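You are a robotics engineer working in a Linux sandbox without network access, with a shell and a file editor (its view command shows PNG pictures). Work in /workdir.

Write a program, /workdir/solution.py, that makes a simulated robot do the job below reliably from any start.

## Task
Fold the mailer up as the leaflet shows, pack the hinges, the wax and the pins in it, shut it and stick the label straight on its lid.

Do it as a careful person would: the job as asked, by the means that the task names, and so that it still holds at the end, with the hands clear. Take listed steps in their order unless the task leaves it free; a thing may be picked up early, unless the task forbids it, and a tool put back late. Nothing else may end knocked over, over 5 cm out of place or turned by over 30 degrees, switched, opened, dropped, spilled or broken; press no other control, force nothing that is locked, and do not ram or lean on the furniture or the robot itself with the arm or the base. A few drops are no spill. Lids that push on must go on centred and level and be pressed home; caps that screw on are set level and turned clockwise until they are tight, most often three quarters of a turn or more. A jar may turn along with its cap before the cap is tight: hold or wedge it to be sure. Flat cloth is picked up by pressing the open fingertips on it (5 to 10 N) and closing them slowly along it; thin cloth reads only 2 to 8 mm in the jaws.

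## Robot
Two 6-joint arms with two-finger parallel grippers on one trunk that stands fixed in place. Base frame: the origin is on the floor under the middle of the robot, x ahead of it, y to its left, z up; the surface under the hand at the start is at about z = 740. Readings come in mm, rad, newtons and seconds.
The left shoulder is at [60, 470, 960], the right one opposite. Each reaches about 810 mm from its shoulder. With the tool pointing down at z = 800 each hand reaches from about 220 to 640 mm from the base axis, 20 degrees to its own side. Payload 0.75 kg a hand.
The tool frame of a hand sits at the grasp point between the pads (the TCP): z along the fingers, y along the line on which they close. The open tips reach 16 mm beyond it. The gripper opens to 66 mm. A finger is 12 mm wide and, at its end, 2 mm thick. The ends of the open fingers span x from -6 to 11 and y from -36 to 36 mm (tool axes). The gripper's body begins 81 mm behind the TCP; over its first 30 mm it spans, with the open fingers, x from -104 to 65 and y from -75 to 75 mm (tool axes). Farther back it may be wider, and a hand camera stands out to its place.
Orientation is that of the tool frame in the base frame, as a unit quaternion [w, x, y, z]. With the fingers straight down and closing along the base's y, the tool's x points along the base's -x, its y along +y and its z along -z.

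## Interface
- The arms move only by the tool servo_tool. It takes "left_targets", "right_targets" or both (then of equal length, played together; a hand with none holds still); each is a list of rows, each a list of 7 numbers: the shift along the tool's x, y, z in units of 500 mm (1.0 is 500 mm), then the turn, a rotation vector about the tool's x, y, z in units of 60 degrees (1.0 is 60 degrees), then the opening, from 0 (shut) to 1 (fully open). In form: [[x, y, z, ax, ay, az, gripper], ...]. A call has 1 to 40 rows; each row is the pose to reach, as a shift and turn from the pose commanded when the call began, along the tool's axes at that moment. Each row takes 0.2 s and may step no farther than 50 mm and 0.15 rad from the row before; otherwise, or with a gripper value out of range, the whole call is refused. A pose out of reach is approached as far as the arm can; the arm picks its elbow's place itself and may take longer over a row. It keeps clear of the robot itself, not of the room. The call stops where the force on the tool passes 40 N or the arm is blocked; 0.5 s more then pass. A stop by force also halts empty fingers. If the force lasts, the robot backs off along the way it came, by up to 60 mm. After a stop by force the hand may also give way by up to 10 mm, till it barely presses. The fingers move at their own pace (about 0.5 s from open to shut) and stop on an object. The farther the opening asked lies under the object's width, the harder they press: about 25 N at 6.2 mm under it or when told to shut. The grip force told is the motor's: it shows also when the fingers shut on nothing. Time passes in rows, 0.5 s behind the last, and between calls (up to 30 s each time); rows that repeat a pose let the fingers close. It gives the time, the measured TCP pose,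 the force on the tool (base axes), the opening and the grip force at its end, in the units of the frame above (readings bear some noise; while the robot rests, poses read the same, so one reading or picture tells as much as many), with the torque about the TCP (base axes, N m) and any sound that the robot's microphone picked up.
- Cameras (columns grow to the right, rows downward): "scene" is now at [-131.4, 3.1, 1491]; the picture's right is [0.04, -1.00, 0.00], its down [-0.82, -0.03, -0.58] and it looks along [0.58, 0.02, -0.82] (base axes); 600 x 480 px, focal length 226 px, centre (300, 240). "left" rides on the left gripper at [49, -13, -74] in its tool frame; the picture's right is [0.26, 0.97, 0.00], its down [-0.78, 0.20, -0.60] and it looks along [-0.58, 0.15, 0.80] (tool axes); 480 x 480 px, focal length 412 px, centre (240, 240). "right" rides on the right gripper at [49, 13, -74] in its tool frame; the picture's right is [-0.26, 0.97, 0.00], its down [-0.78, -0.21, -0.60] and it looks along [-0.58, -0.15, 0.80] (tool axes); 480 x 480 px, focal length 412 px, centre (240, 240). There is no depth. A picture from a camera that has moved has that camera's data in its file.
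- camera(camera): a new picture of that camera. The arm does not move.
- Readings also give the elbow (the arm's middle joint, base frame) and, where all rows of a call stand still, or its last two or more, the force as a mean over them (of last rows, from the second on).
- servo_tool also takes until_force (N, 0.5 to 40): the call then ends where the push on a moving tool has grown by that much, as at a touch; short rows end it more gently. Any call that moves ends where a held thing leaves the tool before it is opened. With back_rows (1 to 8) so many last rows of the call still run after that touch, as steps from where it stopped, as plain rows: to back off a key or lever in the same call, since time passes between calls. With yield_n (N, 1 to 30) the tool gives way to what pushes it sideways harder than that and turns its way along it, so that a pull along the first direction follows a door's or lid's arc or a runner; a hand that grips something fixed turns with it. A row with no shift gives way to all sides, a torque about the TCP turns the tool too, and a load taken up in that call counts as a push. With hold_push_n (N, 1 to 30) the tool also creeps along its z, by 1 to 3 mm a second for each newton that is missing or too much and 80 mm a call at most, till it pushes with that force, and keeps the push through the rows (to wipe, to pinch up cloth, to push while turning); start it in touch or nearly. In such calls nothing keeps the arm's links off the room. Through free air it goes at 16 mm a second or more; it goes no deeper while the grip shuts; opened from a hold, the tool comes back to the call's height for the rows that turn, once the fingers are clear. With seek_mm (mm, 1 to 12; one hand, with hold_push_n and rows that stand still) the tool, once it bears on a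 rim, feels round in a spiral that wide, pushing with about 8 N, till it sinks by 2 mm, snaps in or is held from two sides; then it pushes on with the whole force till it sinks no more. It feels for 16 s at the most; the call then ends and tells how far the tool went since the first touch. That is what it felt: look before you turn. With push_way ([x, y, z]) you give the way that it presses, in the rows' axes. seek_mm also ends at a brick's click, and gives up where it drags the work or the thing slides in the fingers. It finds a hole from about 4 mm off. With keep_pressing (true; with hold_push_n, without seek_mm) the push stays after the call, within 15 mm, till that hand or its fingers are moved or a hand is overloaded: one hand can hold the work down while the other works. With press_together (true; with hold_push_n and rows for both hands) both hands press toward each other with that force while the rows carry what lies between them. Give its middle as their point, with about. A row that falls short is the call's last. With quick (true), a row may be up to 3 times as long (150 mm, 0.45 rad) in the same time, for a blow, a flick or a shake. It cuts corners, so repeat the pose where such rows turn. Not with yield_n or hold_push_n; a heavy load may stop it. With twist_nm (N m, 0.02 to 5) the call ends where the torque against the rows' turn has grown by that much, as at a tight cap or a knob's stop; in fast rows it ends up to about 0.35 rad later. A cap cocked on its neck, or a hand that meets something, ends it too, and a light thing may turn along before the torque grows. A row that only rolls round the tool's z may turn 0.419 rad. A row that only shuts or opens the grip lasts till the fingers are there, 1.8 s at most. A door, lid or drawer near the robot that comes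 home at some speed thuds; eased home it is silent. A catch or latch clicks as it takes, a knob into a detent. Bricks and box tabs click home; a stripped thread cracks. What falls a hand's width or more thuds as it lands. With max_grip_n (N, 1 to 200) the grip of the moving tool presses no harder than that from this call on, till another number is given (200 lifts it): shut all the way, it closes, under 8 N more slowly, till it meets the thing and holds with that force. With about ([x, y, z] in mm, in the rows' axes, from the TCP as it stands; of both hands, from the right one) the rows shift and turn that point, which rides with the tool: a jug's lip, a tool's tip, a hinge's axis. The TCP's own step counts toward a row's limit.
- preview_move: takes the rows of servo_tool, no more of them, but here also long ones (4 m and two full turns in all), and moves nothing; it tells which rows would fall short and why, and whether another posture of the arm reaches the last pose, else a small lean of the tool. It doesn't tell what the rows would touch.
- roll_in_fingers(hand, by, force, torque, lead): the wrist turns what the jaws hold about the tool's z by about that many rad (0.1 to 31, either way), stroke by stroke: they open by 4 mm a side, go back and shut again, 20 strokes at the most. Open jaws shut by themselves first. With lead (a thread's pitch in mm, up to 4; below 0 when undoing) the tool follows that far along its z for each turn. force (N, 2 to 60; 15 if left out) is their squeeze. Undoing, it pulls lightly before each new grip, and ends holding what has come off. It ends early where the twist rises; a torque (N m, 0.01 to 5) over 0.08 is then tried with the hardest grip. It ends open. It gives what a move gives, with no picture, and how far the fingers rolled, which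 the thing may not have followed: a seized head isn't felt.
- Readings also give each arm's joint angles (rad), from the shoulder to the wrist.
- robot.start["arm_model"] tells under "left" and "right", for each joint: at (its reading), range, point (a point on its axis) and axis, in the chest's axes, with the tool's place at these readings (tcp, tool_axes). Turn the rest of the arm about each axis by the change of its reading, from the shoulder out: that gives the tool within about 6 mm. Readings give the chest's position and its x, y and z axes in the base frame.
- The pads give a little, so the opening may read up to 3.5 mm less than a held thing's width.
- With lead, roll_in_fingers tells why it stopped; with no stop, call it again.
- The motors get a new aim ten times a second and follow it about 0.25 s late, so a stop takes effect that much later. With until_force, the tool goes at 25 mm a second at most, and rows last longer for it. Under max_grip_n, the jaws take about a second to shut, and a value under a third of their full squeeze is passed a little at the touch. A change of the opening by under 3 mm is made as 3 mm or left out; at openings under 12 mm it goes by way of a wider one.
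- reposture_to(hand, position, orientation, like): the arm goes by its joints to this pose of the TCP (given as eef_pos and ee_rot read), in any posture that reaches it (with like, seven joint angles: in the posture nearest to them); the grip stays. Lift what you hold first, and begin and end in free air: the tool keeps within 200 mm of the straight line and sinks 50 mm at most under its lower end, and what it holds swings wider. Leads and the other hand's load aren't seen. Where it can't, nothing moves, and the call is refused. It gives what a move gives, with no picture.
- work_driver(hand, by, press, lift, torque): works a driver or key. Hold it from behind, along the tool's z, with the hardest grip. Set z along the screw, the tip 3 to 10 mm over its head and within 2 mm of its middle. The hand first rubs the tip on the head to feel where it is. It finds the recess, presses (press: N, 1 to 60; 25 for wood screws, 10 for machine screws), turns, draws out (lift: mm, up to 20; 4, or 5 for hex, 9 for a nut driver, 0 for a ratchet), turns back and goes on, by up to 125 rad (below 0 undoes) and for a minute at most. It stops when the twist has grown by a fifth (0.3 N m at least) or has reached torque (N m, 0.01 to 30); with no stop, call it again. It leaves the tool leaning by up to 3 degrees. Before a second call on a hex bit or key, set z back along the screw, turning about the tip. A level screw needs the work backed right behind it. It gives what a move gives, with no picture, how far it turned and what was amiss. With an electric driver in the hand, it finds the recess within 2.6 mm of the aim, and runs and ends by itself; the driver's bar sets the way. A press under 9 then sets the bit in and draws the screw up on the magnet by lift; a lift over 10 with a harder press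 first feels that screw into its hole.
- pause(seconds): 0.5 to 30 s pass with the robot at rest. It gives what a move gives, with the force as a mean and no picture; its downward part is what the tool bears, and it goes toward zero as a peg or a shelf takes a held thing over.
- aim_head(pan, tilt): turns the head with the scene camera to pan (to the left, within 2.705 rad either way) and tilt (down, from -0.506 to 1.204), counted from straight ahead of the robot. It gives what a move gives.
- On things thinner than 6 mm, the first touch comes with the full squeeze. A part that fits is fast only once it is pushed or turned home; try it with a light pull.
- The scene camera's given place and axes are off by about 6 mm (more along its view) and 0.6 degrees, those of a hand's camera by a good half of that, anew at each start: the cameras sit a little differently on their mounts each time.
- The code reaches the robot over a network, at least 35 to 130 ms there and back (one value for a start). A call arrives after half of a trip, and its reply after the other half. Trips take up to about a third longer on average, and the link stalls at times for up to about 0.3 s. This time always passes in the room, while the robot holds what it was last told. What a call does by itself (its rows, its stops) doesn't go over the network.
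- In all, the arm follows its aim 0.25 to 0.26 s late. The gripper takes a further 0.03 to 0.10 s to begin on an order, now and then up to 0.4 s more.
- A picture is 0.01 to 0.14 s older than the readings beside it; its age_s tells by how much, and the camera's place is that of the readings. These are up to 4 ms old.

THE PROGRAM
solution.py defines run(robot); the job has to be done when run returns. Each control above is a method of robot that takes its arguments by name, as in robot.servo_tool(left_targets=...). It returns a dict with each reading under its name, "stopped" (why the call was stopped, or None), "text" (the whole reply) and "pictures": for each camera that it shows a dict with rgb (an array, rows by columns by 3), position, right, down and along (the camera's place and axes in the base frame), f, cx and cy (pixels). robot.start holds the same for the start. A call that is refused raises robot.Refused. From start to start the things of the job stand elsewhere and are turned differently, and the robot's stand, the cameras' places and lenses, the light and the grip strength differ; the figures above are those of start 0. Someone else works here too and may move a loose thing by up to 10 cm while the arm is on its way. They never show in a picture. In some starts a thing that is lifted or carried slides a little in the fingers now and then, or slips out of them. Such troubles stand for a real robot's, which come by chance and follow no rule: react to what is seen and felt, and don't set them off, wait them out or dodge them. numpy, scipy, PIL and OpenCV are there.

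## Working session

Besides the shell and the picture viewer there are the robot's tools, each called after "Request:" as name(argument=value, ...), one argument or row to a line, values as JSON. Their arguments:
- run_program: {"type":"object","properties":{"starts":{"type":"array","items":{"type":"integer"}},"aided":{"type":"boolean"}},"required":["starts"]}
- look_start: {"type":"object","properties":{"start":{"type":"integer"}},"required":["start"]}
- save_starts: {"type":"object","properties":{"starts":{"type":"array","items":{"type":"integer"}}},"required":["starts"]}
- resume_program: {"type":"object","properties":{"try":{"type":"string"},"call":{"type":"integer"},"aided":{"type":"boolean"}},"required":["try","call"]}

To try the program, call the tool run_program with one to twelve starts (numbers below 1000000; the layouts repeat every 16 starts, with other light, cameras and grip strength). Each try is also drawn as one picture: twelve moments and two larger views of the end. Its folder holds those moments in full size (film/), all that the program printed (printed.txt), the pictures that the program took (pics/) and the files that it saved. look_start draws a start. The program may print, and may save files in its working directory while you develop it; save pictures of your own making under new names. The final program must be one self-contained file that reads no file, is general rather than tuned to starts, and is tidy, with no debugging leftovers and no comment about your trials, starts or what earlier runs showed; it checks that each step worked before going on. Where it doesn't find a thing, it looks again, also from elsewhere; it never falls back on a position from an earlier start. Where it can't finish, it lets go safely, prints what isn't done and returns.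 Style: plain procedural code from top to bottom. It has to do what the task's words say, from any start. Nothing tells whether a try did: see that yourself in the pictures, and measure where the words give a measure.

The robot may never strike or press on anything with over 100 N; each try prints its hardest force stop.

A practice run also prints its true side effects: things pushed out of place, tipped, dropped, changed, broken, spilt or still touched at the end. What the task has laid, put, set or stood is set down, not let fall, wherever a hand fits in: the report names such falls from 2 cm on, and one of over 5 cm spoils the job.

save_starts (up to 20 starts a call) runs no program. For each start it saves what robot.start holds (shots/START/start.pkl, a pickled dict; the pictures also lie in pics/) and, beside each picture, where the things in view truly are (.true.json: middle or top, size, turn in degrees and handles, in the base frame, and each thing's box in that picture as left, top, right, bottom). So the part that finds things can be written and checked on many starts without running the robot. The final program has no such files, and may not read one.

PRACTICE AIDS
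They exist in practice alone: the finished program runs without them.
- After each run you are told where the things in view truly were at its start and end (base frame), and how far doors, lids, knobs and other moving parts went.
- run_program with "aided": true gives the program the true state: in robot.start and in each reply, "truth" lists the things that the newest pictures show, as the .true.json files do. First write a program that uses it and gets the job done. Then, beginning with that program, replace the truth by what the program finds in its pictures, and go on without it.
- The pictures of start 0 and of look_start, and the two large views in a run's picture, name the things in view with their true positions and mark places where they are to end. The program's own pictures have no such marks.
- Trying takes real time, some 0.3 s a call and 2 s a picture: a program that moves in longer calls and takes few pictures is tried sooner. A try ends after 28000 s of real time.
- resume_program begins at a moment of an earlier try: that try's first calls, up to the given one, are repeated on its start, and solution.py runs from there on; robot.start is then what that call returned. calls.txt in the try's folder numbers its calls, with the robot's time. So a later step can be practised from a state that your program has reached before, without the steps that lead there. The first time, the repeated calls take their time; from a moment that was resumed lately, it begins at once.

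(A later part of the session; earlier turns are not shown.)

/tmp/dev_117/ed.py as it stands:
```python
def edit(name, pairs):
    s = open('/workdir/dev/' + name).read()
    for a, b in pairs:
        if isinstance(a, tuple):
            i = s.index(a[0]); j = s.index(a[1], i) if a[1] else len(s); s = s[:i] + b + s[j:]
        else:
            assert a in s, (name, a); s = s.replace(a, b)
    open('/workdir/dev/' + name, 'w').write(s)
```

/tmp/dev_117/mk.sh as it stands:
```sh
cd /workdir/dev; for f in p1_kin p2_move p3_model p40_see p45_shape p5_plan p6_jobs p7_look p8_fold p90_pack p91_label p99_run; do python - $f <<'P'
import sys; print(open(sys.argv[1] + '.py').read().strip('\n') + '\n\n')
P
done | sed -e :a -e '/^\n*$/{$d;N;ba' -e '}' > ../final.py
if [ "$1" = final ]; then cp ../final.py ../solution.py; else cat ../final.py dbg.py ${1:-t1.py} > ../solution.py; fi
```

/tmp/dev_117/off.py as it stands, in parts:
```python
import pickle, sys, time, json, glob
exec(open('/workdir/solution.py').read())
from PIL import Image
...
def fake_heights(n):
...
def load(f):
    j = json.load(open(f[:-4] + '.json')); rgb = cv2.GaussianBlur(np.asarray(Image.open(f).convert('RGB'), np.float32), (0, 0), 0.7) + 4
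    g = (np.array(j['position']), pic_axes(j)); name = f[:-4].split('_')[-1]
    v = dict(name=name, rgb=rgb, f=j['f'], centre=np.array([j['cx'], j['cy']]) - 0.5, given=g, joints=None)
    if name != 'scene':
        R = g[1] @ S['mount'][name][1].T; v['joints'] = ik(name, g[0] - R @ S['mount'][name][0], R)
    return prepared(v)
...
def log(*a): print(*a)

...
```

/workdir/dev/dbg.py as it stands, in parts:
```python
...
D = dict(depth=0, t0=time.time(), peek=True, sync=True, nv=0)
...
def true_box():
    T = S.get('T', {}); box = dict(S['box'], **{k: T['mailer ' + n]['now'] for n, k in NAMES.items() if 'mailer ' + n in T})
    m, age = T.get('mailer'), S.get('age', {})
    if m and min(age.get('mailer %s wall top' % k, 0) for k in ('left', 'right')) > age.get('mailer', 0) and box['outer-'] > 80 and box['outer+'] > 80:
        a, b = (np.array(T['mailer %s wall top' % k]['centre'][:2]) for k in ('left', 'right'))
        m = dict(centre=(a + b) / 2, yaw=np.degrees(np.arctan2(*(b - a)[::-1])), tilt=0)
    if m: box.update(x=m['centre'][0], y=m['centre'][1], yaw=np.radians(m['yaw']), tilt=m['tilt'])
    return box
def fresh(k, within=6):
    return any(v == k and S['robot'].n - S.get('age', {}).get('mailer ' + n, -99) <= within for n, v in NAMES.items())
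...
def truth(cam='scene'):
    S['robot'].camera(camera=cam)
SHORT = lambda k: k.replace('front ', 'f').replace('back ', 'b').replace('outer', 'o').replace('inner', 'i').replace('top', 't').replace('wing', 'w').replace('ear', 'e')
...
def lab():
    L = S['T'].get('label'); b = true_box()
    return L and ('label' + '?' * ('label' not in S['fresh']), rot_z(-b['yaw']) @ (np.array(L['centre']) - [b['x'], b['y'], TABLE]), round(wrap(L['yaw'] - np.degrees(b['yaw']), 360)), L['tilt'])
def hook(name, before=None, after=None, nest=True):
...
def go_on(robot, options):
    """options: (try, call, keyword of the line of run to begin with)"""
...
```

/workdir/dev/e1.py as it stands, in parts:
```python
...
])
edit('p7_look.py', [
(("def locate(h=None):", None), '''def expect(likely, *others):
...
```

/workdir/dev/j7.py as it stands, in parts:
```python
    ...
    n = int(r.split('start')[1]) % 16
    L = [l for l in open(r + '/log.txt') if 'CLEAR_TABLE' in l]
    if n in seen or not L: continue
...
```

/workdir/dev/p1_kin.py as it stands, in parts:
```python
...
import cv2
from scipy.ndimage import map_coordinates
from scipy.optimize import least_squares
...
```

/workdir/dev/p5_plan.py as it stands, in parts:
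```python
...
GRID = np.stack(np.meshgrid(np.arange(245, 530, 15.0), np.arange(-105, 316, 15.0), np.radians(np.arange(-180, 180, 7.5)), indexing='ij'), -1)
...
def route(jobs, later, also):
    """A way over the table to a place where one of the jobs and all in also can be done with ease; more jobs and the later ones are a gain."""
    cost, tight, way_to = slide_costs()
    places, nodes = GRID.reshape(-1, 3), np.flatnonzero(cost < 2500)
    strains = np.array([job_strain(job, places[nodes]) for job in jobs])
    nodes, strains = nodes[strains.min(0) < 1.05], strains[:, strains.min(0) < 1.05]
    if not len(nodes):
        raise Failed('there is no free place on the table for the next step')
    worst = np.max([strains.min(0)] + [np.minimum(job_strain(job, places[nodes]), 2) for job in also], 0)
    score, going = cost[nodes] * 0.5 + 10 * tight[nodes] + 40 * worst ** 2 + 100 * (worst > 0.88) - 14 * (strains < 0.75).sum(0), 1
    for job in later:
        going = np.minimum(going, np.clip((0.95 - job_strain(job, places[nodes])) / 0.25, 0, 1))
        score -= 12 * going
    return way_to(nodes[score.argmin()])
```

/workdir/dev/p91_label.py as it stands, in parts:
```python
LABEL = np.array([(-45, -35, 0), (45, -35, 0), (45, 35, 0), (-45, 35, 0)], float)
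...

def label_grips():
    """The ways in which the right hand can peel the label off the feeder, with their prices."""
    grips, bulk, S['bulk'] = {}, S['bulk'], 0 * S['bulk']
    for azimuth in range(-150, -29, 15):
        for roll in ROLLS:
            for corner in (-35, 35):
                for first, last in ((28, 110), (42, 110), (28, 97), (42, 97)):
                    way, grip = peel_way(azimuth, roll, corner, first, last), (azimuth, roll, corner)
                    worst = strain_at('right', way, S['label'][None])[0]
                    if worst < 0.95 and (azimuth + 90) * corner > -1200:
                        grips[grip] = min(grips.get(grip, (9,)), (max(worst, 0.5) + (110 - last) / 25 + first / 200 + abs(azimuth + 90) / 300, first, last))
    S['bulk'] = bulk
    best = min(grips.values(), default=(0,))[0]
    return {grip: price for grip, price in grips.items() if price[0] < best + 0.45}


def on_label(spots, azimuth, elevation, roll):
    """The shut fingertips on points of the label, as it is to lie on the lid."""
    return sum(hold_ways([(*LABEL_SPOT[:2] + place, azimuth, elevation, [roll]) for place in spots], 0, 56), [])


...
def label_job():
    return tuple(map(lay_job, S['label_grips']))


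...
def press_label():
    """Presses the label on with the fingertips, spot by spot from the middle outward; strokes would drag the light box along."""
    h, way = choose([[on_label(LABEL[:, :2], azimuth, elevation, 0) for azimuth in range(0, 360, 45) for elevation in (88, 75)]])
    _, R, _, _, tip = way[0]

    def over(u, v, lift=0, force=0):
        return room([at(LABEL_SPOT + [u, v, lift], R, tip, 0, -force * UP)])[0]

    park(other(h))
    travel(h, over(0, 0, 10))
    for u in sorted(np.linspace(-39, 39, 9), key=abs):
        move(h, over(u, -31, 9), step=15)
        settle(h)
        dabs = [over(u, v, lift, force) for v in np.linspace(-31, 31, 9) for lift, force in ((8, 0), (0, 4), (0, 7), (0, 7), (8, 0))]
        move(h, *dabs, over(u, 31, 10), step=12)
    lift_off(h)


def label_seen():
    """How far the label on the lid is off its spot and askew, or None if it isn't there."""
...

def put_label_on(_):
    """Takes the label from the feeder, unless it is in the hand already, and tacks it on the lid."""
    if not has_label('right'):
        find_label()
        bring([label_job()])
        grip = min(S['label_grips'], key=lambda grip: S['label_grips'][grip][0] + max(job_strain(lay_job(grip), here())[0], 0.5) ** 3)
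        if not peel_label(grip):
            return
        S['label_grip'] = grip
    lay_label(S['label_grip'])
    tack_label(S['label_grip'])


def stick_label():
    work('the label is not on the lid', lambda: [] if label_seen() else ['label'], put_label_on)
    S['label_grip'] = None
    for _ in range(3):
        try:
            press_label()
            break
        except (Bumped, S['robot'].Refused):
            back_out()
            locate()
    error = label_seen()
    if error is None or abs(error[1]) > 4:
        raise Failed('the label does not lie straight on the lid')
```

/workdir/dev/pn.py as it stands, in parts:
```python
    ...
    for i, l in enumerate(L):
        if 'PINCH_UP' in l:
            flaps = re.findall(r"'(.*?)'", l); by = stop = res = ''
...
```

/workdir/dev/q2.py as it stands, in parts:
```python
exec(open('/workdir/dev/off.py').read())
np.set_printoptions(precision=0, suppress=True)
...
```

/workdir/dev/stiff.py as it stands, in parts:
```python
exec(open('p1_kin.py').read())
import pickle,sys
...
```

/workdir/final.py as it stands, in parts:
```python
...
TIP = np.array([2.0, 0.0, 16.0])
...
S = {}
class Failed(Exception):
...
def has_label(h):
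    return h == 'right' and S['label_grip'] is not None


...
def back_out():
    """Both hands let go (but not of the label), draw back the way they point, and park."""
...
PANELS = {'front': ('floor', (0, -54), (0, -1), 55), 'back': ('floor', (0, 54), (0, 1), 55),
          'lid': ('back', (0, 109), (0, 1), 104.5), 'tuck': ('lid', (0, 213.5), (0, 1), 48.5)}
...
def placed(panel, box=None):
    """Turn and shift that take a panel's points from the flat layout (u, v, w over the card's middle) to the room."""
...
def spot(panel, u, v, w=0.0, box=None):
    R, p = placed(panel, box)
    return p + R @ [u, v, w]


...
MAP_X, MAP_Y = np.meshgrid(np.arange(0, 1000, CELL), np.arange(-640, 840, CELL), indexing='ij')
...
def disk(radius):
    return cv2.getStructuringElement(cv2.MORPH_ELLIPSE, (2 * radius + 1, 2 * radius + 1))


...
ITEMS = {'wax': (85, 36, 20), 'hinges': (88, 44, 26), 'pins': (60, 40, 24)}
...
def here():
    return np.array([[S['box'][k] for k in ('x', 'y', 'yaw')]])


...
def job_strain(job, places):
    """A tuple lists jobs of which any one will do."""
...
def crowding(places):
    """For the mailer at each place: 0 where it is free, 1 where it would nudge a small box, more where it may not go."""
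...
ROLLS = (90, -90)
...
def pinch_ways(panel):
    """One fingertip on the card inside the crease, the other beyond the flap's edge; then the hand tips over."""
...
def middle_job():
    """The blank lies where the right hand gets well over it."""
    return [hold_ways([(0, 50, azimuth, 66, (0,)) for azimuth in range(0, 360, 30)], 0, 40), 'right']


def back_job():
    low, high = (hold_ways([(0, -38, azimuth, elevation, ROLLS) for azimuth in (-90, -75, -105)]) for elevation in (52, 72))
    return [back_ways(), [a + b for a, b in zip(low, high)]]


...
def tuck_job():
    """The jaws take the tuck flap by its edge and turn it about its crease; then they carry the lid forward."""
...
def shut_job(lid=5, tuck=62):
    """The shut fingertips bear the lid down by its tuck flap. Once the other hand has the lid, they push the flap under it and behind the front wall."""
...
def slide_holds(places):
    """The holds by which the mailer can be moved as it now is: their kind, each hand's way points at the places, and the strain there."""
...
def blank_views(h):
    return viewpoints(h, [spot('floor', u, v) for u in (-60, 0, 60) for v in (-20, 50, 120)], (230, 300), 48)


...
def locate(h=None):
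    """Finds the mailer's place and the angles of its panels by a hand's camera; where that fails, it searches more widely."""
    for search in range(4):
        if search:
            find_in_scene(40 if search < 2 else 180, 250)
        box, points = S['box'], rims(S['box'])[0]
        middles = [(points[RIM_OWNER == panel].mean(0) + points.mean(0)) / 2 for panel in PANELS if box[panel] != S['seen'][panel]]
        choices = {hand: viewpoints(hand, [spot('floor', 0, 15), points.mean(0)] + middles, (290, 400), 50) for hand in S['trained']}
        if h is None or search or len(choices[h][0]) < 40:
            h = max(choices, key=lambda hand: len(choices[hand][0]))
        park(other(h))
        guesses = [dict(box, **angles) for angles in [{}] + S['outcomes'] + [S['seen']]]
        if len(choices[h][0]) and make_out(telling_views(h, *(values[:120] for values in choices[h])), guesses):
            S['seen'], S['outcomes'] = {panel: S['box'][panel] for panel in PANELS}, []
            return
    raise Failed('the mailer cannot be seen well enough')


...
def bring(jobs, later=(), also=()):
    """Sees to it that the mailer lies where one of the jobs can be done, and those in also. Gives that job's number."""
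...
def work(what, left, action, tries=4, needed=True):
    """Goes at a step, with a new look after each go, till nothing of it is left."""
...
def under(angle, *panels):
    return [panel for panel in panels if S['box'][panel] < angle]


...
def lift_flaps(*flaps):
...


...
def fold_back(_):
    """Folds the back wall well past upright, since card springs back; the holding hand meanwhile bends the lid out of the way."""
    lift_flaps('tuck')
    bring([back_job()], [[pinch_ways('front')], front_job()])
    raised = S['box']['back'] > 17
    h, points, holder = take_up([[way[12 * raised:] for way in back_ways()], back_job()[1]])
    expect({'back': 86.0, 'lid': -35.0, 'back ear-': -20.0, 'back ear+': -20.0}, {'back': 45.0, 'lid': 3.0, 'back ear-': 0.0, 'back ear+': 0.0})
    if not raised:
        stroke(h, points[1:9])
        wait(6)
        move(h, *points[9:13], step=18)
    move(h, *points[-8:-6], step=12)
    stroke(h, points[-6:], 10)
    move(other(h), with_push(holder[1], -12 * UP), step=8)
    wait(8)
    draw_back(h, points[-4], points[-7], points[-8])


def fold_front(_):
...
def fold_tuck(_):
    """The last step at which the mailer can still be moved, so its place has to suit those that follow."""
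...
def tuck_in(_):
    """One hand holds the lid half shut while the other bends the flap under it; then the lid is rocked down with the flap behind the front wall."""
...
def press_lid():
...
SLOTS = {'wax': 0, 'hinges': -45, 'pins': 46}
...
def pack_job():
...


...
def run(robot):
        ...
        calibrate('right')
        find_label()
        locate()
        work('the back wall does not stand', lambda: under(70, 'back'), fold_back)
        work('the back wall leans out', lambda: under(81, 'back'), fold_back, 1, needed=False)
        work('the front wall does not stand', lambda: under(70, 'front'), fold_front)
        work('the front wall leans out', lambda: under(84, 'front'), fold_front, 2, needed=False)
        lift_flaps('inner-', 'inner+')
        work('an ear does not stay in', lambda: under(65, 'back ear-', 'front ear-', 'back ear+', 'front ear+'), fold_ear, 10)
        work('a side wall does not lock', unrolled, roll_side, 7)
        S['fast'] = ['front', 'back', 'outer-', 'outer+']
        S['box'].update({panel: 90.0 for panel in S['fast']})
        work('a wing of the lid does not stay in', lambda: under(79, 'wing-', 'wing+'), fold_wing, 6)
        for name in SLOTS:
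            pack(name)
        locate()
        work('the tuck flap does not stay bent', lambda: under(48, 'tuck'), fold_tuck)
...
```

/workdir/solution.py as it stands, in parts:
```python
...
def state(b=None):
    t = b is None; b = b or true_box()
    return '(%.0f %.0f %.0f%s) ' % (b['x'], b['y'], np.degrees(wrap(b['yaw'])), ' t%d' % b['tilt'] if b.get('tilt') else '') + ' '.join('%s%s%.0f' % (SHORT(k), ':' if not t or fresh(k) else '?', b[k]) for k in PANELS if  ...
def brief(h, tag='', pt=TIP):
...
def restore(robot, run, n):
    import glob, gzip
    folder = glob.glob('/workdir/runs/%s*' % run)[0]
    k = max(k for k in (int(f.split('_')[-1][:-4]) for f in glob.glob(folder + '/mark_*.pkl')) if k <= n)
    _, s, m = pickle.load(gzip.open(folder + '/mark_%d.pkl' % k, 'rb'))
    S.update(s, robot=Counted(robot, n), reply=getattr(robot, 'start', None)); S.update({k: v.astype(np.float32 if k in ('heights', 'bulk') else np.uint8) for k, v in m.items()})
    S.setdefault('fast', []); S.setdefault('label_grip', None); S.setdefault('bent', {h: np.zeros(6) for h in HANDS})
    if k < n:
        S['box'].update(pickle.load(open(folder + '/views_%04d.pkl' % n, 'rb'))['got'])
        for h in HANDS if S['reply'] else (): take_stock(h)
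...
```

```bash
cd /workdir/dev; cat > /tmp/e5.py <<'E'
import sys; sys.path.insert(0, '/workdir/dev')
from ed import edit
edit('p7_look.py', [("(290, 400), 50) for hand in S['trained']}", "(290, 400), 50) for hand in S['trained'] if not has_label(hand)}"),
("        if h is None or search or len(choices[h][0]) < 40:", "        if h not in choices or search or len(choices[h][0]) < 40:")])
edit('p91_label.py', [("def put_label_on(_):", "def put_label_on():"),
(("def stick_label():", "    error = label_seen()"), '''def went_well(action):
    try:
        action()
        return True
    except (Bumped, S['robot'].Refused):
        back_out()
        locate()
        return False


def stick_label():
    for _ in range(4):
        went_well(put_label_on)
        if label_seen():
            break
    else:
        raise Failed('the label could not be laid on the lid')
    S['label_grip'] = None
    if not any(went_well(press_label) for _ in range(3)):
        raise Failed('the label could not be pressed on')
''')])
E
python /tmp/e5.py; cd ..; sh dev/mk.sh; cat > dev/sim.py <<'E'
import sys, time, pickle, json, glob, gzip, os
exec(open('/workdir/final.py').read())
exec(open('/workdir/dev/off.py').read().replace("exec(open('/workdir/solution.py').read())", ''))
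np.set_printoptions(precision=0, suppress=True)
real_map, real_look, rc, rp = map_things, look, choose, plan_slide
for seed in map(int, sys.argv[1:] or range(16)):
    n = seed % 16; t0 = time.time(); map_things, look = real_map, real_look; rng = np.random.default_rng(seed)
    fake_heights(n); T = S['T']; H = S['heights']
    S['heights'] = H * ((H > 40) | (MAP_Y > 470)); S['bulk'] = np.maximum(S['heights'], cv2.dilate(S['heights'] * (S['heights'] > 40), disk(5)))
    S['label'] = np.r_[T['label']['centre'][:2], np.radians(T['label']['yaw'])]
    folders = sorted(f for f in glob.glob('/workdir/runs/1[1-9]*_start*') if int(f.split('start')[-1]) % 16 == n and int(f.split('/')[-1][:3]) >= 117 and os.path.exists(f + '/log.txt') and 'PINCH_UP' in open(f + '/log.txt').read() and 'RESUME' not in open(f + '/log.txt').read())
    if folders:
        k = int(next(l for l in open(folders[0] + '/log.txt') if 'PINCH_UP' in l).split()[0])
        _, s, m = pickle.load(gzip.open(folders[0] + '/mark_%d.pkl' % k, 'rb'))
        S.update({k: v.astype(np.float32 if k in ('heights', 'bulk') else np.uint8) for k, v in m.items()}); S['items'] = s['items']
        if seed >= 16 or 1: S['cal'] = s['cal']
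    if seed >= 16:
        for _ in range(500):
            S['box'].update(x=rng.uniform(290, 470), y=rng.uniform(-10, 215), yaw=rng.uniform(-np.pi, np.pi))
            if crowding(here())[0] == 0: break
    out = ['(%.0f,%.0f,%.0f)' % tuple(here()[0] * [1, 1, 57.3])]; S['trained'] = ['left']
    def nop(*a, **k): return True
    for f in 'park look map_things move travel settle wait press_on lift_off stroke follow together find_item peel_label lay_label back_out'.split(): globals()[f] = nop
    def locate(*a):
        x = rng.normal(size=3) * ((7, 7, 0.05) if sys._getframe(1).f_code.co_name == 'slide' else (3, 3, 0.015))
        for k, d in zip(('x', 'y', 'yaw'), x): S['box'][k] += d
    S['reply'] = dict(S['reply'], left_gripper_force=9, right_gripper_force=9)
    def jaws(*a): S['clicks'] += 2; return 0
    def where(h, point=TIP): return S['last'][h][0] + S['last'][h][1] @ point
    def move(h, *points, **k): S.setdefault('last', {})[h] = points[-1]; return True
    def aimed(h): return S['last'][h][:2]
    def choose(job):
        r = rc(job); out.append('%s%s%.0f' % (sys._getframe(1 + (sys._getframe(1).f_code.co_name == 'take_up')).f_code.co_name.replace('fold_', '')[:3], r[0][0].upper(), 10 * job_strain(job, here())[0])); return r
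    def plan_slide(path, f):
        r = rp(path, f); n = len(next(iter(r[2].values()))); worst = slide_holds(path[:n])[r[0]][2].max()
        out.append('%s%s%s(%.0f,%.0f,%.0f)' % (r[1][0], '!' * int(worst > 0.99) + '!' * int(worst > 1.08), '>' if n == len(path) else '~', *(path[n - 1] * [1, 1, 57.3]))); return r
    try:
        nv = len(blank_views('right')[0]); label = S.pop('label')
        if nv < 100: bring([middle_job()], [[pinch_ways('tuck')], back_job()]); out.append('v%d' % len(blank_views('right')[0]))
        S['trained'].append('right'); S['label'] = label; S['label_grips'] = label_grips()
        fold_back(0); S['box'].update({'tuck': 20., 'back ear-': -14., 'back ear+': -14., 'back': 83., 'lid': -32.}); locate(); fold_front(0); locate(); lift_flaps('inner-', 'inner+')
        work('ear', lambda: under(65, 'back ear-', 'front ear-', 'back ear+', 'front ear+'), fold_ear, 10)
        work('roll', unrolled, roll_side, 7)
        work('wing', lambda: under(79, 'wing-', 'wing+'), fold_wing, 6)
        bring([pack_job()], [tuck_job(), shut_job(), label_job()]); out.append('pack')
        S['items'] = {k: (np.r_[spot('floor', SLOTS[k], 0)[:2], S['box']['yaw'] + np.pi / 2, 0], ITEMS[k]) for k in ITEMS}
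        fold_tuck(0); locate(); tuck_in(0); locate(); press_lid(); locate(); bring([label_job()]); out.append('lab%.0f' % (10 * job_strain(label_job(), here())[0])); press_label()
    except Failed as e: out.append('FAILED %s' % e)
    print(seed, '%.0fs' % (time.time() - t0), sum('(' in o for o in out) - 1, ' '.join(out), flush=True)
E
(python dev/sim.py 0 1 2 3 4 5 6 7 > /tmp/s_a.txt 2>&1 &) ; python dev/sim.py 8 9 10 11 12 13 14 15 > /tmp/s_b.txt 2>&1; sleep 20; cat /tmp/s_a.txt /tmp/s_b.txt
```

```text
0 41s 14 (345,48,-8) p>(410,-15,23) pinL4 bacL4 j~(380,60,158) j>(365,75,-165) pinL5 froL3 j>(320,0,-90) pinL7 pinR8 earL7 j>(410,30,-90) earL5 j~(395,30,8) j>(380,15,75) earL2 earL4 j>(395,165,90) squL0 rolR5 j>(380,-105,90) rolL7 j>(365,-30,-128) winR5 j>(350,45,-45) j>(350,45,-45) j>(350,45,-45) winL4 pack j>(350,30,-30) tucL7 tucR7 preR1 lab6 preL6
1 31s 13 (317,170,-66) p>(380,-30,23) v530 pinL4 bacL6 j~(380,60,158) j>(365,75,-165) pinL4 froL4 j>(380,15,-105) pinR5 j>(440,30,-60) pinL4 j>(410,30,-90) earL6 earL5 j~(395,15,15) j>(395,15,75) earL2 earL8 j>(395,165,90) squL0 j>(395,165,90) rolR6 j>(380,-105,83) rolL6 j>(395,0,-135) winR6 j>(350,45,-53) winL5 pack tucL5 tucR8 preL0 lab3 preL6
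2 42s 15 (393,126,-75) p~(410,-15,8) v398 pinL7 bacL2 pinR8 j>(380,60,0) j>(380,60,0) froR4 j>(380,15,-105) pinR5 j>(410,15,-68) pinL5 j>(410,45,-90) earL6 earL6 j~(395,15,15) j>(395,15,75) earL2 earL4 j>(395,150,90) j>(395,165,90) squL0 rolR6 j>(380,-105,83) rolL5 j~(395,-45,-165) j>(395,0,-135) winR6 j>(395,0,173) winR3 pack j~(380,15,68) tucR3 tucR5 preR4 lab1 preL7
3 35s 16 (448,137,110) p~(425,60,53) p>(395,0,23) pinL4 p>(380,15,15) bacL4 j~(380,75,-83) p~(380,75,-120) pinL5 froL8 j>(395,0,-113) j>(395,0,-113) pinR4 j>(425,30,-60) pinL3 j>(350,45,-105) earL2 earL3 j~(380,15,23) j>(380,15,75) earL1 earL3 j>(380,180,90) j>(380,180,90) squL0 rolR8 j>(350,210,-90) rolR7 j>(365,-15,-135) winR3 j>(350,45,-45) winL6 pack tucL4 tucR9 preL0 lab2 preL4
4 48s 17 (399,-9,-4) p>(395,0,23) pinL5 p>(365,15,15) bacL2 pinR9 j~(380,45,150) j>(365,0,173) froL2 j>(380,15,-105) pinR5 j>(425,30,-60) pinL4 j>(350,60,-105) earL4 earL2 j~(395,15,15) j>(380,15,75) earL1 earL8 j>(380,210,90) j>(380,210,90) j>(380,210,90) squL0 rolR8 j>(365,210,-90) rolR7 j>(365,-15,-135) j>(365,-15,-135) winR4 j>(350,45,-45) winL7 pack j>(365,0,-38) tucL5 tucR7 preR1 lab5 preR9
5 44s 17 (440,143,-162) p~(440,105,165) p~(440,30,53) p>(440,-15,30) pinL4 bacL6 j~(395,105,-83) p>(395,105,-120) pinL4 froL7 j>(380,15,-105) pinR5 j>(410,15,-68) pinL4 j>(365,60,-105) earL4 earL3 j~(395,30,83) earL4 earL5 j>(410,165,90) squL0 rolR9 j>(365,-75,90) j>(365,-75,90) rolL7 j~(395,-45,-143) j>(380,-30,-128) winR4 j>(380,75,-53) winL6 pack j~(410,15,8) j>(410,15,45) tucR6 tucR3 preR4 lab3 preL9
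6 30s 16 (355,154,-102) p~(380,45,-8) p>(380,15,23) pinL6 p>(365,30,0) bacL2 j~(395,105,-83) p>(395,105,-120) pinL4 froL7 j>(380,15,-105) pinR5 j>(455,45,-60) pinL4 j>(350,60,-105) earL4 j~(380,15,23) j>(395,15,75) earL2 earL6 j~(350,60,-53) j>(350,60,-105) earL3 j>(380,180,90) squL0 rolR6 j>(350,-60,75) rolL8 j>(380,90,135) winR7 j>(350,45,-45) winL3 pack tucL5 tucR9 preL0 lab5 preL6
7 47s 17 (365,29,-107) p~(410,-30,8) p>(410,-30,23) pinL4 bacL3 j~(380,60,158) j>(365,75,-165) pinL4 froL3 j>(380,15,-105) j>(380,15,-105) pinR5 j>(395,0,-68) pinL4 j>(350,60,-105) earL3 earL8 j~(395,15,15) j>(380,15,75) earL2 earL3 j>(395,150,90) j>(395,150,90) squL0 rolR6 j>(365,-90,83) rolL5 j~(380,-45,-165) j>(395,0,-135) winR5 j>(350,45,-45) j>(350,45,-45) winL3 pack tucL5 tucR9 preL0 lab2 preL4
8 43s 25 (457,205,-54) p~(455,120,-30) f~(470,90,-30) p~(470,15,8) p>(455,-30,30) v358 pinL6 p~(455,45,-15) p>(455,45,-23) bacL7 j~(455,135,-68) p>(455,195,-105) pinL4 p>(455,0,-143) froL2 j>(455,-45,-120) j>(455,-45,-120) j>(455,-45,-120) pinR4 j>(485,90,-53) pinL4 j>(410,30,-90) earL6 earL5 j~(455,30,0) j>(410,-15,83) earL2 earL6 j>(395,-105,90) squR0 rolL6 j>(410,-105,-90) rolL5 j>(455,-30,-143) winR8 j>(455,30,158) winR7 j>(455,210,158) pack j~(455,-15,-75) j>(455,-15,-53) tucL5 tucR10 preL4 f!!~(410,15,-60) f>(440,135,-60) lab8 preL6
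9 41s 16 (417,105,42) p~(380,30,30) v350 pinL6 p>(365,60,8) bacL5 j~(365,90,-90) p>(395,105,-120) pinL4 froL9 j>(320,75,-90) j>(320,75,-90) pinL9 j>(320,75,-90) pinR7 earL7 j~(320,60,-90) j>(350,60,-105) earL10 j~(380,60,15) j>(380,30,68) earL1 earL7 j>(380,225,83) squL0 rolR9 j>(335,240,-90) rolR8 j>(320,60,-23) winL4 j>(350,45,-45) winL6 pack j>(365,0,-38) tucL6 tucR7 preR1 lab6 preL9
10 40s 15 (470,170,58) p>(395,-30,30) v571 pinL4 p>(395,45,-8) bacL6 j~(395,105,-83) p>(395,105,-120) pinL4 froL6 j>(380,15,-105) pinR5 j>(470,60,-53) pinL4 j>(365,60,-105) earL3 earL3 j~(395,30,8) j>(380,15,75) earL1 earL9 j>(395,225,83) squL0 rolR9 j>(350,225,-90) j>(350,225,-90) rolR7 j>(395,-30,-135) winR3 j>(380,-15,-180) winR3 pack j>(395,45,-120) tucR3 tucL5 preL0 lab4 preL7
11 54s 23 (383,215,-45) p>(365,30,15) v316 pinL6 bacL6 j~(380,90,165) j>(365,75,-165) pinL4 froL5 j>(425,30,143) j>(425,30,143) j>(425,30,143) j>(425,30,143) pinL3 j~(455,45,-75) j>(455,45,-60) pinL3 j>(350,75,-105) earL3 earL9 j>(380,75,75) earL6 earL6 j>(380,240,83) j>(380,240,83) squL0 j>(380,240,83) j>(380,240,83) j>(380,240,83) rolR10 j>(335,240,-90) j>(335,240,-90) rolR9 j>(350,-15,-135) winR4 j>(350,45,-45) j>(350,45,-45) winL3 pack j>(395,30,-135) tucR3 tucL5 preL0 f>(395,150,-128) lab3 preL1
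12 42s 16 (303,180,-70) p~(365,15,-8) p>(365,-15,8) v431 pinL7 bacL4 pinR8 j>(365,90,-8) j>(365,90,-8) froR5 j>(320,0,-90) pinL7 j~(350,0,-98) j>(380,15,-105) pinR4 earL7 earL4 j~(380,30,83) earL2 earL4 j>(380,195,90) squL0 j>(365,195,90) rolR6 j>(365,-90,83) rolL7 j>(380,90,135) winR7 j~(350,45,-75) j>(350,45,-45) j>(350,45,-45) winL3 pack tucL5 tucR8 preL0 f>(380,135,-53) lab2 preL2
13 26s 15 (341,107,-65) p~(410,15,8) p>(425,0,23) pinL4 bacL8 j~(380,75,158) j>(365,75,-165) pinL4 froL4 j>(425,30,143) pinL4 j>(380,15,53) pinR4 earL7 j~(365,45,-75) j>(350,60,-105) earL3 earL3 j>(380,150,-83) j>(380,150,-83) earR8 j>(410,210,83) squL0 rolR8 j>(350,225,-90) rolR7 j>(395,0,-135) winR6 j>(350,45,-45) j>(350,45,-45) winL3 pack tucL5 tucR9 preL0 lab2 preL6
14 47s 19 (289,159,-90) p~(380,180,-173) f~(365,180,-180) p~(365,135,158) f>(380,90,158) pinR7 f>(380,90,158) f>(380,90,158) bacR4 j>(365,75,-165) pinL4 froL4 j>(380,15,-105) pinR6 j>(365,15,-83) pinL6 earL9 j~(380,15,68) earL1 j>(395,30,83) earL4 j~(380,-45,-113) earL4 j~(395,-45,23) j>(380,-105,83) squR0 rolL6 j>(380,-75,-90) rolL6 j>(350,15,-135) j>(350,15,-135) winR6 j>(350,45,-45) winL6 pack j>(365,0,-38) tucL5 tucR7 preR0 lab6 preR9
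15 38s 27 (346,159,-76) p~(335,120,-135) p~(335,120,-143) p~(365,90,-173) v421 p~(365,120,158) p>(350,90,150) pinR4 p~(410,75,98) p~(365,15,23) p>(365,15,15) bacL3 j~(290,45,-98) j>(335,75,-135) pinL4 froL4 j>(395,30,-68) pinL4 j~(395,-15,150) j>(395,0,128) pinL4 j>(380,30,68) earL1 j>(380,45,90) earL6 j>(335,75,-98) j>(335,75,-98) earL4 j>(350,60,-105) earL2 j>(380,210,90) j>(380,210,90) squL0 j>(365,210,90) j>(365,210,90) j>(365,210,90) rolR8 j>(365,210,-90) rolR6 j>(365,-15,-135) winR4 j>(350,45,-45) winL3 pack j>(380,30,53) tucR4 tucR3 preR1 lab3 preL6
```

```bash
cd /workdir/dev; cat > /tmp/e6.py <<'E'
import sys; sys.path.insert(0, '/workdir/dev')
from ed import edit
edit('p1_kin.py', [("import map_coordinates", "import map_coordinates, uniform_filter")])
edit('p5_plan.py', [("    score, going = cost[nodes] * 0.5 + 10 * tight[nodes] + 40 * worst ** 2 + 100 * (worst > 0.88) - 14 * (strains < 0.75).sum(0), 1\n",
"""    easy = np.zeros(GRID.shape[:3])
    easy.flat[nodes] = worst < 0.93
    leeway = uniform_filter(easy, 3, mode=('nearest', 'nearest', 'wrap')).flat[nodes]
    score, going = cost[nodes] * 0.5 + 10 * tight[nodes] + 30 * worst ** 2 + 100 * (worst > 0.88) - 30 * leeway - 14 * (strains < 0.75).sum(0), 1
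""")])
edit('p91_label.py', [("[on_label(LABEL[:, :2], azimuth, elevation, 0) for azimuth in range(0, 360, 45) for elevation in (88, 75)]", "[on_label(LABEL[:, :2], azimuth, elevation, roll) for azimuth in range(0, 360, 45) for elevation in (80, 64) for roll in ROLLS]")])
E
python /tmp/e6.py; cd ..; sh dev/mk.sh; cat > dev/t2.py <<'E'
D['spare'] = 2
def _col(r, h):
    if D.get('dab') and S.get('T'):
        truth(); b = true_box(); log('dab', np.round([b['x'], b['y'], np.degrees(b['yaw'])], 1), lab())
hook('settle', after=lambda r, h, *a: _col(r, h), nest=False)
hook('press_label', lambda: D.update(dab=True), lambda r: D.update(dab=False), nest=False)
def _tk(r, *a, **k):
    if D.get('tack') and S.get('T'):
        truth(); log('tack', a[0][0], np.round(placed('floor')[0].T @ (where(a[0]) - placed('floor')[1])), lab())
hook('move', after=_tk, nest=False)
hook('tack_label', lambda g: D.update(tack=True), lambda r, g: D.update(tack=False), nest=False)
hook('together', after=lambda r, *a: D.get('watch') == 'roll_side' and (truth(), log('tg', np.round(placed('floor')[0].T @ (where(D['hand']) - placed('floor')[1])), *['%s%.0f' % (SHORT(k), true_box()[k]) for k in PANELS if k[:3] in ('out', 'top', 'inn') and true_box()['outer' + k[-1]] > 2 and fresh(k, 0)])), nest=False)
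def run(robot):
    go_on(robot, [('117_start33', 623, 'a side wall'), ('117_start35', 1296, 'stick_label'), ('117_start34', 1340, 'stick_label'), ('117_start39', 1262, 'stick_label')])
_fw = fold_wing
def fold_wing(*a): raise Failed('enough')
E
sh dev/mk.sh t2.py; grep -n "STICK_LABEL" runs/117_start3[459]/log.txt; cp final.py /tmp/final_a.py; (python dev/sim.py 16 17 18 19 20 21 22 23 24 25 26 27 28 29 30 31 0 1 2 3 4 5 6 7 8 9 10 11 12 13 14 15 > /tmp/s_a.txt 2>&1 &)
```

```text
runs/117_start34/log.txt:310:1340  STICK_LABEL t=3602
runs/117_start35/log.txt:311:1296  STICK_LABEL t=3271
runs/117_start39/log.txt:284:1273  STICK_LABEL t=3348
```

Request:
resume_program(
  try="117_start33",
  call=623,
  aided=true,
)

```text
start 33: the program crashed; ended at 1925 s after 137 calls; force stops 1, the hardest at 40 N; side effects: none; picture: runs/118_start33/film.png
truly, at the start (base frame, mm): mailer middle [317.0, 170.0, 741.0], turned -66.0 degrees; hinges middle [385.0, 534.0, 753.0], turned 21.0 degrees; mailer inside top [320.0, 172.0, 743.0], turned -66.0 degrees; wax middle [565.0, 501.0, 750.0], turned 4.0 degrees; pins middle [365.0, 408.0, 752.0], turned 164.0 degrees; label middle [471.0, -256.0, 815.0], turned -88.0 degrees; mailer right front ear middle [291.0, 29.0, 741.0], turned to -0.0 degrees (shut 90.0, open 0.0); mailer right outer wall middle [367.0, 55.0, 741.0], turned to -0.0 degrees (shut 90.0, open 0.0); mailer right wall top middle [380.0, 26.0, 741.0], turned to 0.0 degrees (shut 90.0, open 0.0); mailer right inner wall middle [392.0, -1.0, 741.0], turned to 0.0 degrees (shut 90.0, open 0.0); mailer front wall middle [242.0, 138.0, 741.0], turned to 0.0 degrees (shut 90.0, open 0.0); mailer right back ear middle [438.0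, 94.0, 741.0], turned to 0.0 degrees (shut 90.0, open 0.0); mailer back wall middle [392.0, 203.0, 741.0], turned to -0.0 degrees (shut 90.0, open 0.0); mailer right lid wing middle [508.0, 137.0, 741.0], turned to 0.0 degrees (shut 90.0, open 0.0); mailer left outer wall middle [266.0, 286.0, 741.0], turned to -0.0 degrees (shut 90.0, open 0.0); mailer lid middle [465.0, 235.0, 741.0], turned to -0.0 degrees (shut 90.0, open 0.0)
truly, at the end (base frame, mm): mailer middle [363.0, -89.0, 741.0], turned 82.0 degrees; hinges middle [385.0, 534.0, 753.0], turned 21.0 degrees; mailer inside top [359.0, -88.0, 743.0], turned 82.0 degrees; wax middle [565.0, 501.0, 750.0], turned 4.0 degrees; pins middle [348.0, 624.0, 752.0], turned -180.0 degrees; label middle [471.0, -256.0, 815.0], turned -88.0 degrees; mailer left lid wing middle [264.0, -183.0, 841.0], turned to 0.2 degrees (shut 90.0, open 0.0); mailer left wall top middle [350.0, -183.0, 797.0], turned to 86.1 degrees (shut 90.0, open 0.0); mailer tuck flap middle [244.0, -72.0, 906.0], turned to 16.8 degrees (shut 90.0, open 0.0); mailer left back ear middle [319.0, -179.0, 768.0], turned to 89.4 degrees (shut 90.0, open 0.0); mailer left outer wall middle [350.0, -186.0, 769.0], turned to 89.5 degrees (shut 90.0, open 0.0); mailer left inner wall middle [351.0, -179.0, 770.0], turned to 93.2 degrees (shut 90.0, open 0.0)
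truly, parts that move: mailer right front ear turns from 90 (shut) to 0 (open) degrees: -0 at the start, -18.8 to 147.2 on the way, 86.9 at the end; mailer right outer wall turns from 90 (shut) to 0 (open) degrees: -0 at the start, -0.1 to 0.3 on the way, 0 at the end; mailer right wall top turns from 90 (shut) to 0 (open) degrees: 0 at the start, 0 to 8.3 on the way, 0.1 at the end; mailer right inner wall turns from 90 (shut) to 0 (open) degrees: 0 at the start, 0 to 36.5 on the way, 16.3 at the end; mailer front wall turns from 90 (shut) to 0 (open) degrees: 0 at the start, 0 to 143 on the way, 87.9 at the end; mailer right back ear turns from 90 (shut) to 0 (open) degrees: 0 at the start, -29.3 to 154.4 on the way, 89.1 at the end; mailer back wall turns from 90 (shut) to 0 (open) degrees: -0 at the start, -0 to 147.2 on the way, 88.5 at the end; mailer right lid wing turns from 90 (shut) to 0 (open) degrees: 0 at the start, 0 to 0.1 on the way, 0.1 at the end
Traceback (most recent call last):
  File "solution.py", line 2435, in run
    go_on(robot, [('117_start33', 623, 'a side wall'), ('117_start35', 1296, 'stick_label'), ('117_start34', 1340, 'stick_label'), ('117_start39', 1262, 'stick_label')])
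    ~~~~~^^^^^^^^^^^^^^^^^^^^^^^^^^^^^^^^^^^^^^^^^^^^^^^^^^^^^^^^^^^^^^^^^^^^^^^^^^^^^^^^^^^^^^^^^^^^^^^^^^^^^^^^^^^^^^^^^^^^^^^^^^^^^^^^^^^^^^^^^^^^^^^^^^^^^^^^^^^^^^^^
  File "solution.py", line 2380, in go_on
    try: exec('if 1:\n' + '\n'.join(body[:1] + body[k:]), dict(globals(), robot=robot))
         ~~~~^^^^^^^^^^^^^^^^^^^^^^^^^^^^^^^^^^^^^^^^^^^^^^^^^^^^^^^^^^^^^^^^^^^^^^^^^^
  File "<string>", line 3, in <module>
  File "solution.py", line 2385, in work
    return _work(what, left, action, min(tries, len(left()) + D.get('spare', 9)), needed)
  File "solution.py", line 1526, in work
    action(parts)
    ~~~~~~^^^^^^^
  File "solution.py", line 2391, in g
    try: return f(*a)
                ~^^^^
  File "solution.py", line 2319, in g
    try: r = f(*a, **k)
             ~^^^^^^^^^
  File "solution.py", line 1683, in roll_side
    end = ends[bring([roll_job(end) for end in ends], [wing_job('-'), wing_job('+')] * (len(unrolled()) == 1))]
               ~~~~~^^^^^^^^^^^^^^^^^^^^^^^^^^^^^^^^^^^^^^^^^^^^^^^^^^^^^^^^^^^^^^^^^^^^^^^^^^^^^^^^^^^^^^^^^^
  File "solution.py", line 2399, in g
    try: return f(*a, **k)
                ~^^^^^^^^^
  File "solution.py", line 1515, in bring
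    there = slide(path, failures)
  File "solution.py", line 1496, in slide
    locate()
    ~~~~~~^^
  File "solution.py", line 2399, in g
    try: return f(*a, **k)
                ~^^^^^^^^^
  File "solution.py", line 1412, in locate
    if len(choices[h][0]) and make_out(telling_views(h, *(values[:120] for values in choices[h])), guesses):
                                       ~~~~~~~~~~~~~^^^^^^^^^^^^^^^^^^^^^^^^^^^^^^^^^^^^^^^^^^^^^
  File "solution.py", line 1385, in telling_views
    box, view, (offset, axes) = S['box'], lens(h), S['mount'][h]
                                          ~~~~^^^
  File "solution.py", line 715, in lens
    pic, (eye, axes) = S['robot'].start['pictures'][h], S['mount'][h]
                       ~~~~~~~~~~~~~~~~~~~~~~~~~~~~^^^
KeyError: 'right'
```

```bash
cd /workdir; cut -c1-170 runs/118_start33/log.txt | sed 's/  */ /g' | head -70; grep -n "def lens" -A5 dev/p45_shape.py dev/p40_see.py
```

```text
 623 RESUME 117_start33 623
 623 ROLL_SIDE ['-', '+'] t=1468
 623 SQUARE_UP ['back'] t=1468
 623 by left 0.00
 632 w j l [-92 5 50] [3 5 0] F [ 2 4 20] g36/2 | [-1 -8] 0
 639 seen l [-4.9 1. 0.5] 3 (401 163 89) front:85 back:83 lid:-34 tuck:18 fe-:84 be-:89 i-:16 fe+:87 be+:89 i+?16 
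 639 by right 0.47
 653 w m r [-224 23 11] [ 0 -1 1] F [-3 2 2] g0/0 l [ 32 -13 2] [ 1 1 -1] F [-2 -3 20] g0/26 | [ 0 -4] -1
 658 tg [-214. 23. 4.]
 660 tg [-210. 21. -0.]
 662 tg [-209. 20. 0.]
 664 tg [-194. 19. 31.]
 666 tg [-194. 20. 31.]
 668 tg [-180. 25. 46.] o-7 t-13 i-41
 670 tg [-158. 28. 59.] o-18 t-15 i-53
 672 tg [-162. 26. 18.] o-10 t-9 i-47
 674 tg [-152. 23. 20.] o-21 t-8 i-39
 676 tg [-140. 18. 34.] o-36 t-3 i-26
 678 tg [-139. 18. 35.] o-37 t-2 i-26
 680 tg [-114. 19. 54.] o-68 i-26
 682 tg [-114. 19. 54.] o-67 i-26
 684 tg [-97. 29. 46.] i-25
 686 tg [-95. 34. 43.] i-25
 688 tg [-97. 30. 59.] i-25
 690 tg [-98. 26. 65.] i-25
 692 tg [-93. 26. 66.] i-25
 694 tg [-90. 25. 69.] i-25
 696 tg [-85. 23. 66.] o-91 i-27
 698 tg [-79. 23. 64.] o-94 i-33
 699 stroke 5N r e [-1 -1 2] F [-8 8 12] g 0 0 (403 174 91) front:83 back:81 lid:-34 tuck?18 fe-?84 be-?89 o-:94 i-:33 fe+:87 be+:89 i+:16
 701 w m r [-78 23 59] [ 0 -1 1] F [-3 -1 19] g0/0 l [ 39 -15 1] [ 9 -1 -1] F [ 4 0 23] g0/26 | [10 -7] 1 o-90 i-26
 704 w m r [-77 24 58] [1 0 0] F [-3 -1 18] g0/0 l [-76 -23 89] [1 1 0] F [3 5 2] g66/0 | [10 -7] 1 o-91 t-75 i-24
 709 w m r [-78 24 57] [ 0 0 -1] F [-3 0 18] g0/0 l [-88 -25 50] [-1 -1 4] F [6 3 7] g66/0 | [10 -7] 0 o-91 t-80 i-65
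 711 w m r [-77 24 57] [ 1 0 -1] F [-2 -1 17] g0/0 l [-89 -25 49] [-1 -1 2] F [5 3 4] g66/0 | [10 -7] 0 o-91 t-81 i-66
 713 w m r [-78 24 57] [ 0 0 -1] F [-1 -1 17] g0/0 l [-82 -23 29] [ 5 1 -5] F [1 0 2] g42/1 | [10 -8] 0 o-91 t-83 i-76
 715 w m r [-131 24 99] [-1 0 -3] F [ 4 -3 -4] g0/0 l [-84 -21 29] [ 3 3 -5] F [ 1 -1 3] g42/1 | [ 8 -7] -1 o-88 t-85 i-73
 717 w m r [-131 24 99] [-2 0 -3] F [ 5 -4 -3] g0/0 l [-91 -21 23] [-1 3 -2] F [6 5 3] g37/0 | [-3 -7] -1 o-88 t-84 i-68
 719 w m r [-132 24 99] [-2 0 -3] F [ 3 -4 -3] g0/0 l [-97 -23 21] [1 1 0] F [ 6 6 10] g14/7 | [ 0 -8] -1 o-90 t-75 i-105
 720 grip l 12.5 30.1
 721 w j r [-132 24 99] [-2 0 -3] F [ 3 -3 -3] g0/0 l [-97 -23 21] [1 1 0] F [ 4 4 12] g12/30 | [ 0 -8] -1 o-90 t-76 i-104
 722 ! None ['heard: click, click']
 723 w m r [-132 24 99] [-2 0 -3] F [ 3 -3 -3] g0/0 l [-97 -22 25] [ 2 2 -3] F [-3 -4 0] g26/8 | [ 4 -8] -1 o-90 t-80 i-101
 725 w m r [-78 23 73] [ 0 -1 1] F [-4 3 2] g0/0 l [-97 -22 25] [ 2 2 -3] F [-2 -3 -2] g26/7 | [ 5 -8] -1 o-90 t-80 i-101
 730 w m r [-77 25 60] [1 1 2] F [-3 4 3] g0/0 l [-96 -22 25] [ 3 2 -3] F [-3 -2 -2] g26/7 | [ 5 -8] -1 o-90 t-80 i-101
 732 w m r [-79 25 58] [-1 1 0] F [ 4 -2 14] g0/0 l [-96 -22 25] [ 3 2 -3] F [-5 -6 -2] g26/7 | [ 5 -8] -1 o-90 t-80 i-101
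 734 w j r [-79 25 57] [-1 1 -1] F [ 0 -1 15] g0/0 l [-95 -23 25] [ 4 1 -3] F [-3 -3 -2] g50/0 | [ 5 -8] -1 o-90 t-85 i-94
 746 seen l [-3.4 -0.6 -0.1] 3 (404 169 89) front:88 back:88 lid:-34 tuck:18 i-:93 fe+:87 be+:89 i+:16 | t++10 i+-18
 746 ROLL_SIDE ['+'] t=1714
 748 route 18 [365. -90. 82.5]
 748 slide jaws 26 l 18/18 [365. -90. 82.5]
 753 grip l 2.1 17.3
 760 Traceback (most recent call last):
 File "solution.py", line 2380, in go_on
 try: exec('if 1:\n' + '\n'.join(body[:1] + body[k:]), dict(globals(), robot=robot))
 ~~~~^^^^^^^^^^^^^^^^^^^^^^^^^^^^^^^^^^^^^^^^^^^^^^^^^^^^^^^^^^^^^^^^^^^^^^^^^^
 File "<string>", line 3, in <module>
 File "solution.py", line 2385, in work
 return _work(what, left, action, min(tries, len(left()) + D.get('spare', 9)), needed)
 File "solution.py", line 1526, in work
 action(parts)
 ~~~~~~^^^^^^^
 File "solution.py", line 2391, in g
 try: return f(*a)
 ~^^^^
 File "solution.py", line 2319, in g
 try: r = f(*a, **k)
 ~^^^^^^^^^
 File "solution.py", line 1683, in roll_side
 end = ends[bring([roll_job(end) for end in ends], [wing_job('-'), wing_job('+')] * (len(unrolled()) == 1))]
 ~~~~~^^^^^^^^^^^^^^^^^^^^^^^^^^^^^^^^^^^^^^^^^^^^^^^^^^^^^^^^^^^^^^^^^^^^^^^^^^^^^^^^^^^^^^^^^^
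dev/p45_shape.py:10:def lens(h):
dev/p45_shape.py-11-    """A hand's camera at half its size: each pixel's ray, and whether it passes the open fingers."""
dev/p45_shape.py-12-    pic, (eye, axes) = S['robot'].start['pictures'][h], S['mount'][h]
dev/p45_shape.py-13-    view = dict(eye=eye, axes=axes, f=pic['f'] / 2, centre=np.array([pic['cx'], pic['cy']]) / 2 - 0.5)
dev/p45_shape.py-14-    view['clear'] = np.ones(np.array(np.shape(pic['rgb'])[:2]) // 2, np.uint8)
dev/p45_shape.py-15-    for side in (-1, 1):
```

```bash
cd /workdir; awk '{f=""; for(i=4;i<=NF;i++) if ($i ~ /!|FAILED|^f[>~]/ || $i ~ /[LR](9|1[0-9])$/) f=f" "$i; print $1,$2,$3,f}' /tmp/s_a.txt; grep -h FAILED /tmp/s_a.txt | cut -c1-700; sed -n 10,22p dev/p45_shape.py
```

```text
16 31s 12  rolL9
17 35s 14 
18 54s 19  pinR9
19 44s 16  earL9
20 42s 17  rolR9
21 46s 16  froL9 earL9
22 49s 21  f~(395,120,165)
23 37s 13  earR9 winL9
24 43s 25  p!~(470,30,8) tucR9 f~(410,0,-53) f!>(485,120,-53)
25 39s 21  earL9 tucL9 tucR10 f>(335,75,-15)
26 36s 17 
27 46s 20  rolR10 tucR9
28 47s 17  j!>(455,60,-53) tucR9
29 36s 16  earL9
30 50s 21  f>(380,90,158) f~(380,120,158) f>(380,60,-8)
31 30s 27  f>(365,30,0)
0 24s 13  rolL9
1 19s 13  rolL9
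2 31s 18 
3 28s 16 
4 27s 16  earL9 rolR9
5 33s 18 
6 28s 17 
7 25s 16  tucR10
8 24s 22  f~(470,90,-30) winR9 tucR11 FAILED
9 25s 16  froL9 rolR9
10 24s 18  tucL9
11 30s 17  rolR9 rolR9 f>(410,150,-128)
12 35s 18  earR9
13 29s 18 
14 36s 19  f>(380,45,23) earL9
15 38s 27  f>(365,30,0) rolR9 rolR9
8 24s 22 (457,205,-54) p~(455,120,-30) f~(470,90,-30) p~(470,30,8) p>(470,-15,30) v270 pinL5 p~(455,45,-15) p>(455,45,-23) bacL7 j~(455,135,-68) p>(455,195,-113) pinL3 p>(470,15,-150) froL3 j>(515,135,135) pinL3 j~(515,120,-68) j>(515,120,-53) pinL5 j>(410,30,-90) earL5 earL6 j~(455,30,-8) j>(425,-15,83) earL2 earL6 j>(395,-105,90) squR0 rolL6 j>(410,-105,-90) rolL5 j~(455,15,-158) j>(470,30,158) winR7 j>(470,75,135) winR9 j>(455,225,113) pack j>(455,0,-45) tucL4 tucR11 preR3 FAILED no hand can slide the mailer on
def lens(h):
    """A hand's camera at half its size: each pixel's ray, and whether it passes the open fingers."""
    pic, (eye, axes) = S['robot'].start['pictures'][h], S['mount'][h]
    view = dict(eye=eye, axes=axes, f=pic['f'] / 2, centre=np.array([pic['cx'], pic['cy']]) / 2 - 0.5)
    view['clear'] = np.ones(np.array(np.shape(pic['rgb'])[:2]) // 2, np.uint8)
    for side in (-1, 1):
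        cv2.fillConvexPoly(view['clear'], cv2.convexHull(project(view, FINGER * [1, side, 1]).astype(np.int32)), 0)
    view['rays'] = np.dstack([(np.indices(view['clear'].shape)[::-1].transpose(1, 2, 0) - view['centre']) / view['f'], view['clear'] * 0 + 1]).astype(np.float32)
    return view


def evidence(view):
    """What speaks for card or for table at each pixel of the half-size view, and for an edge between neighbours."""
```

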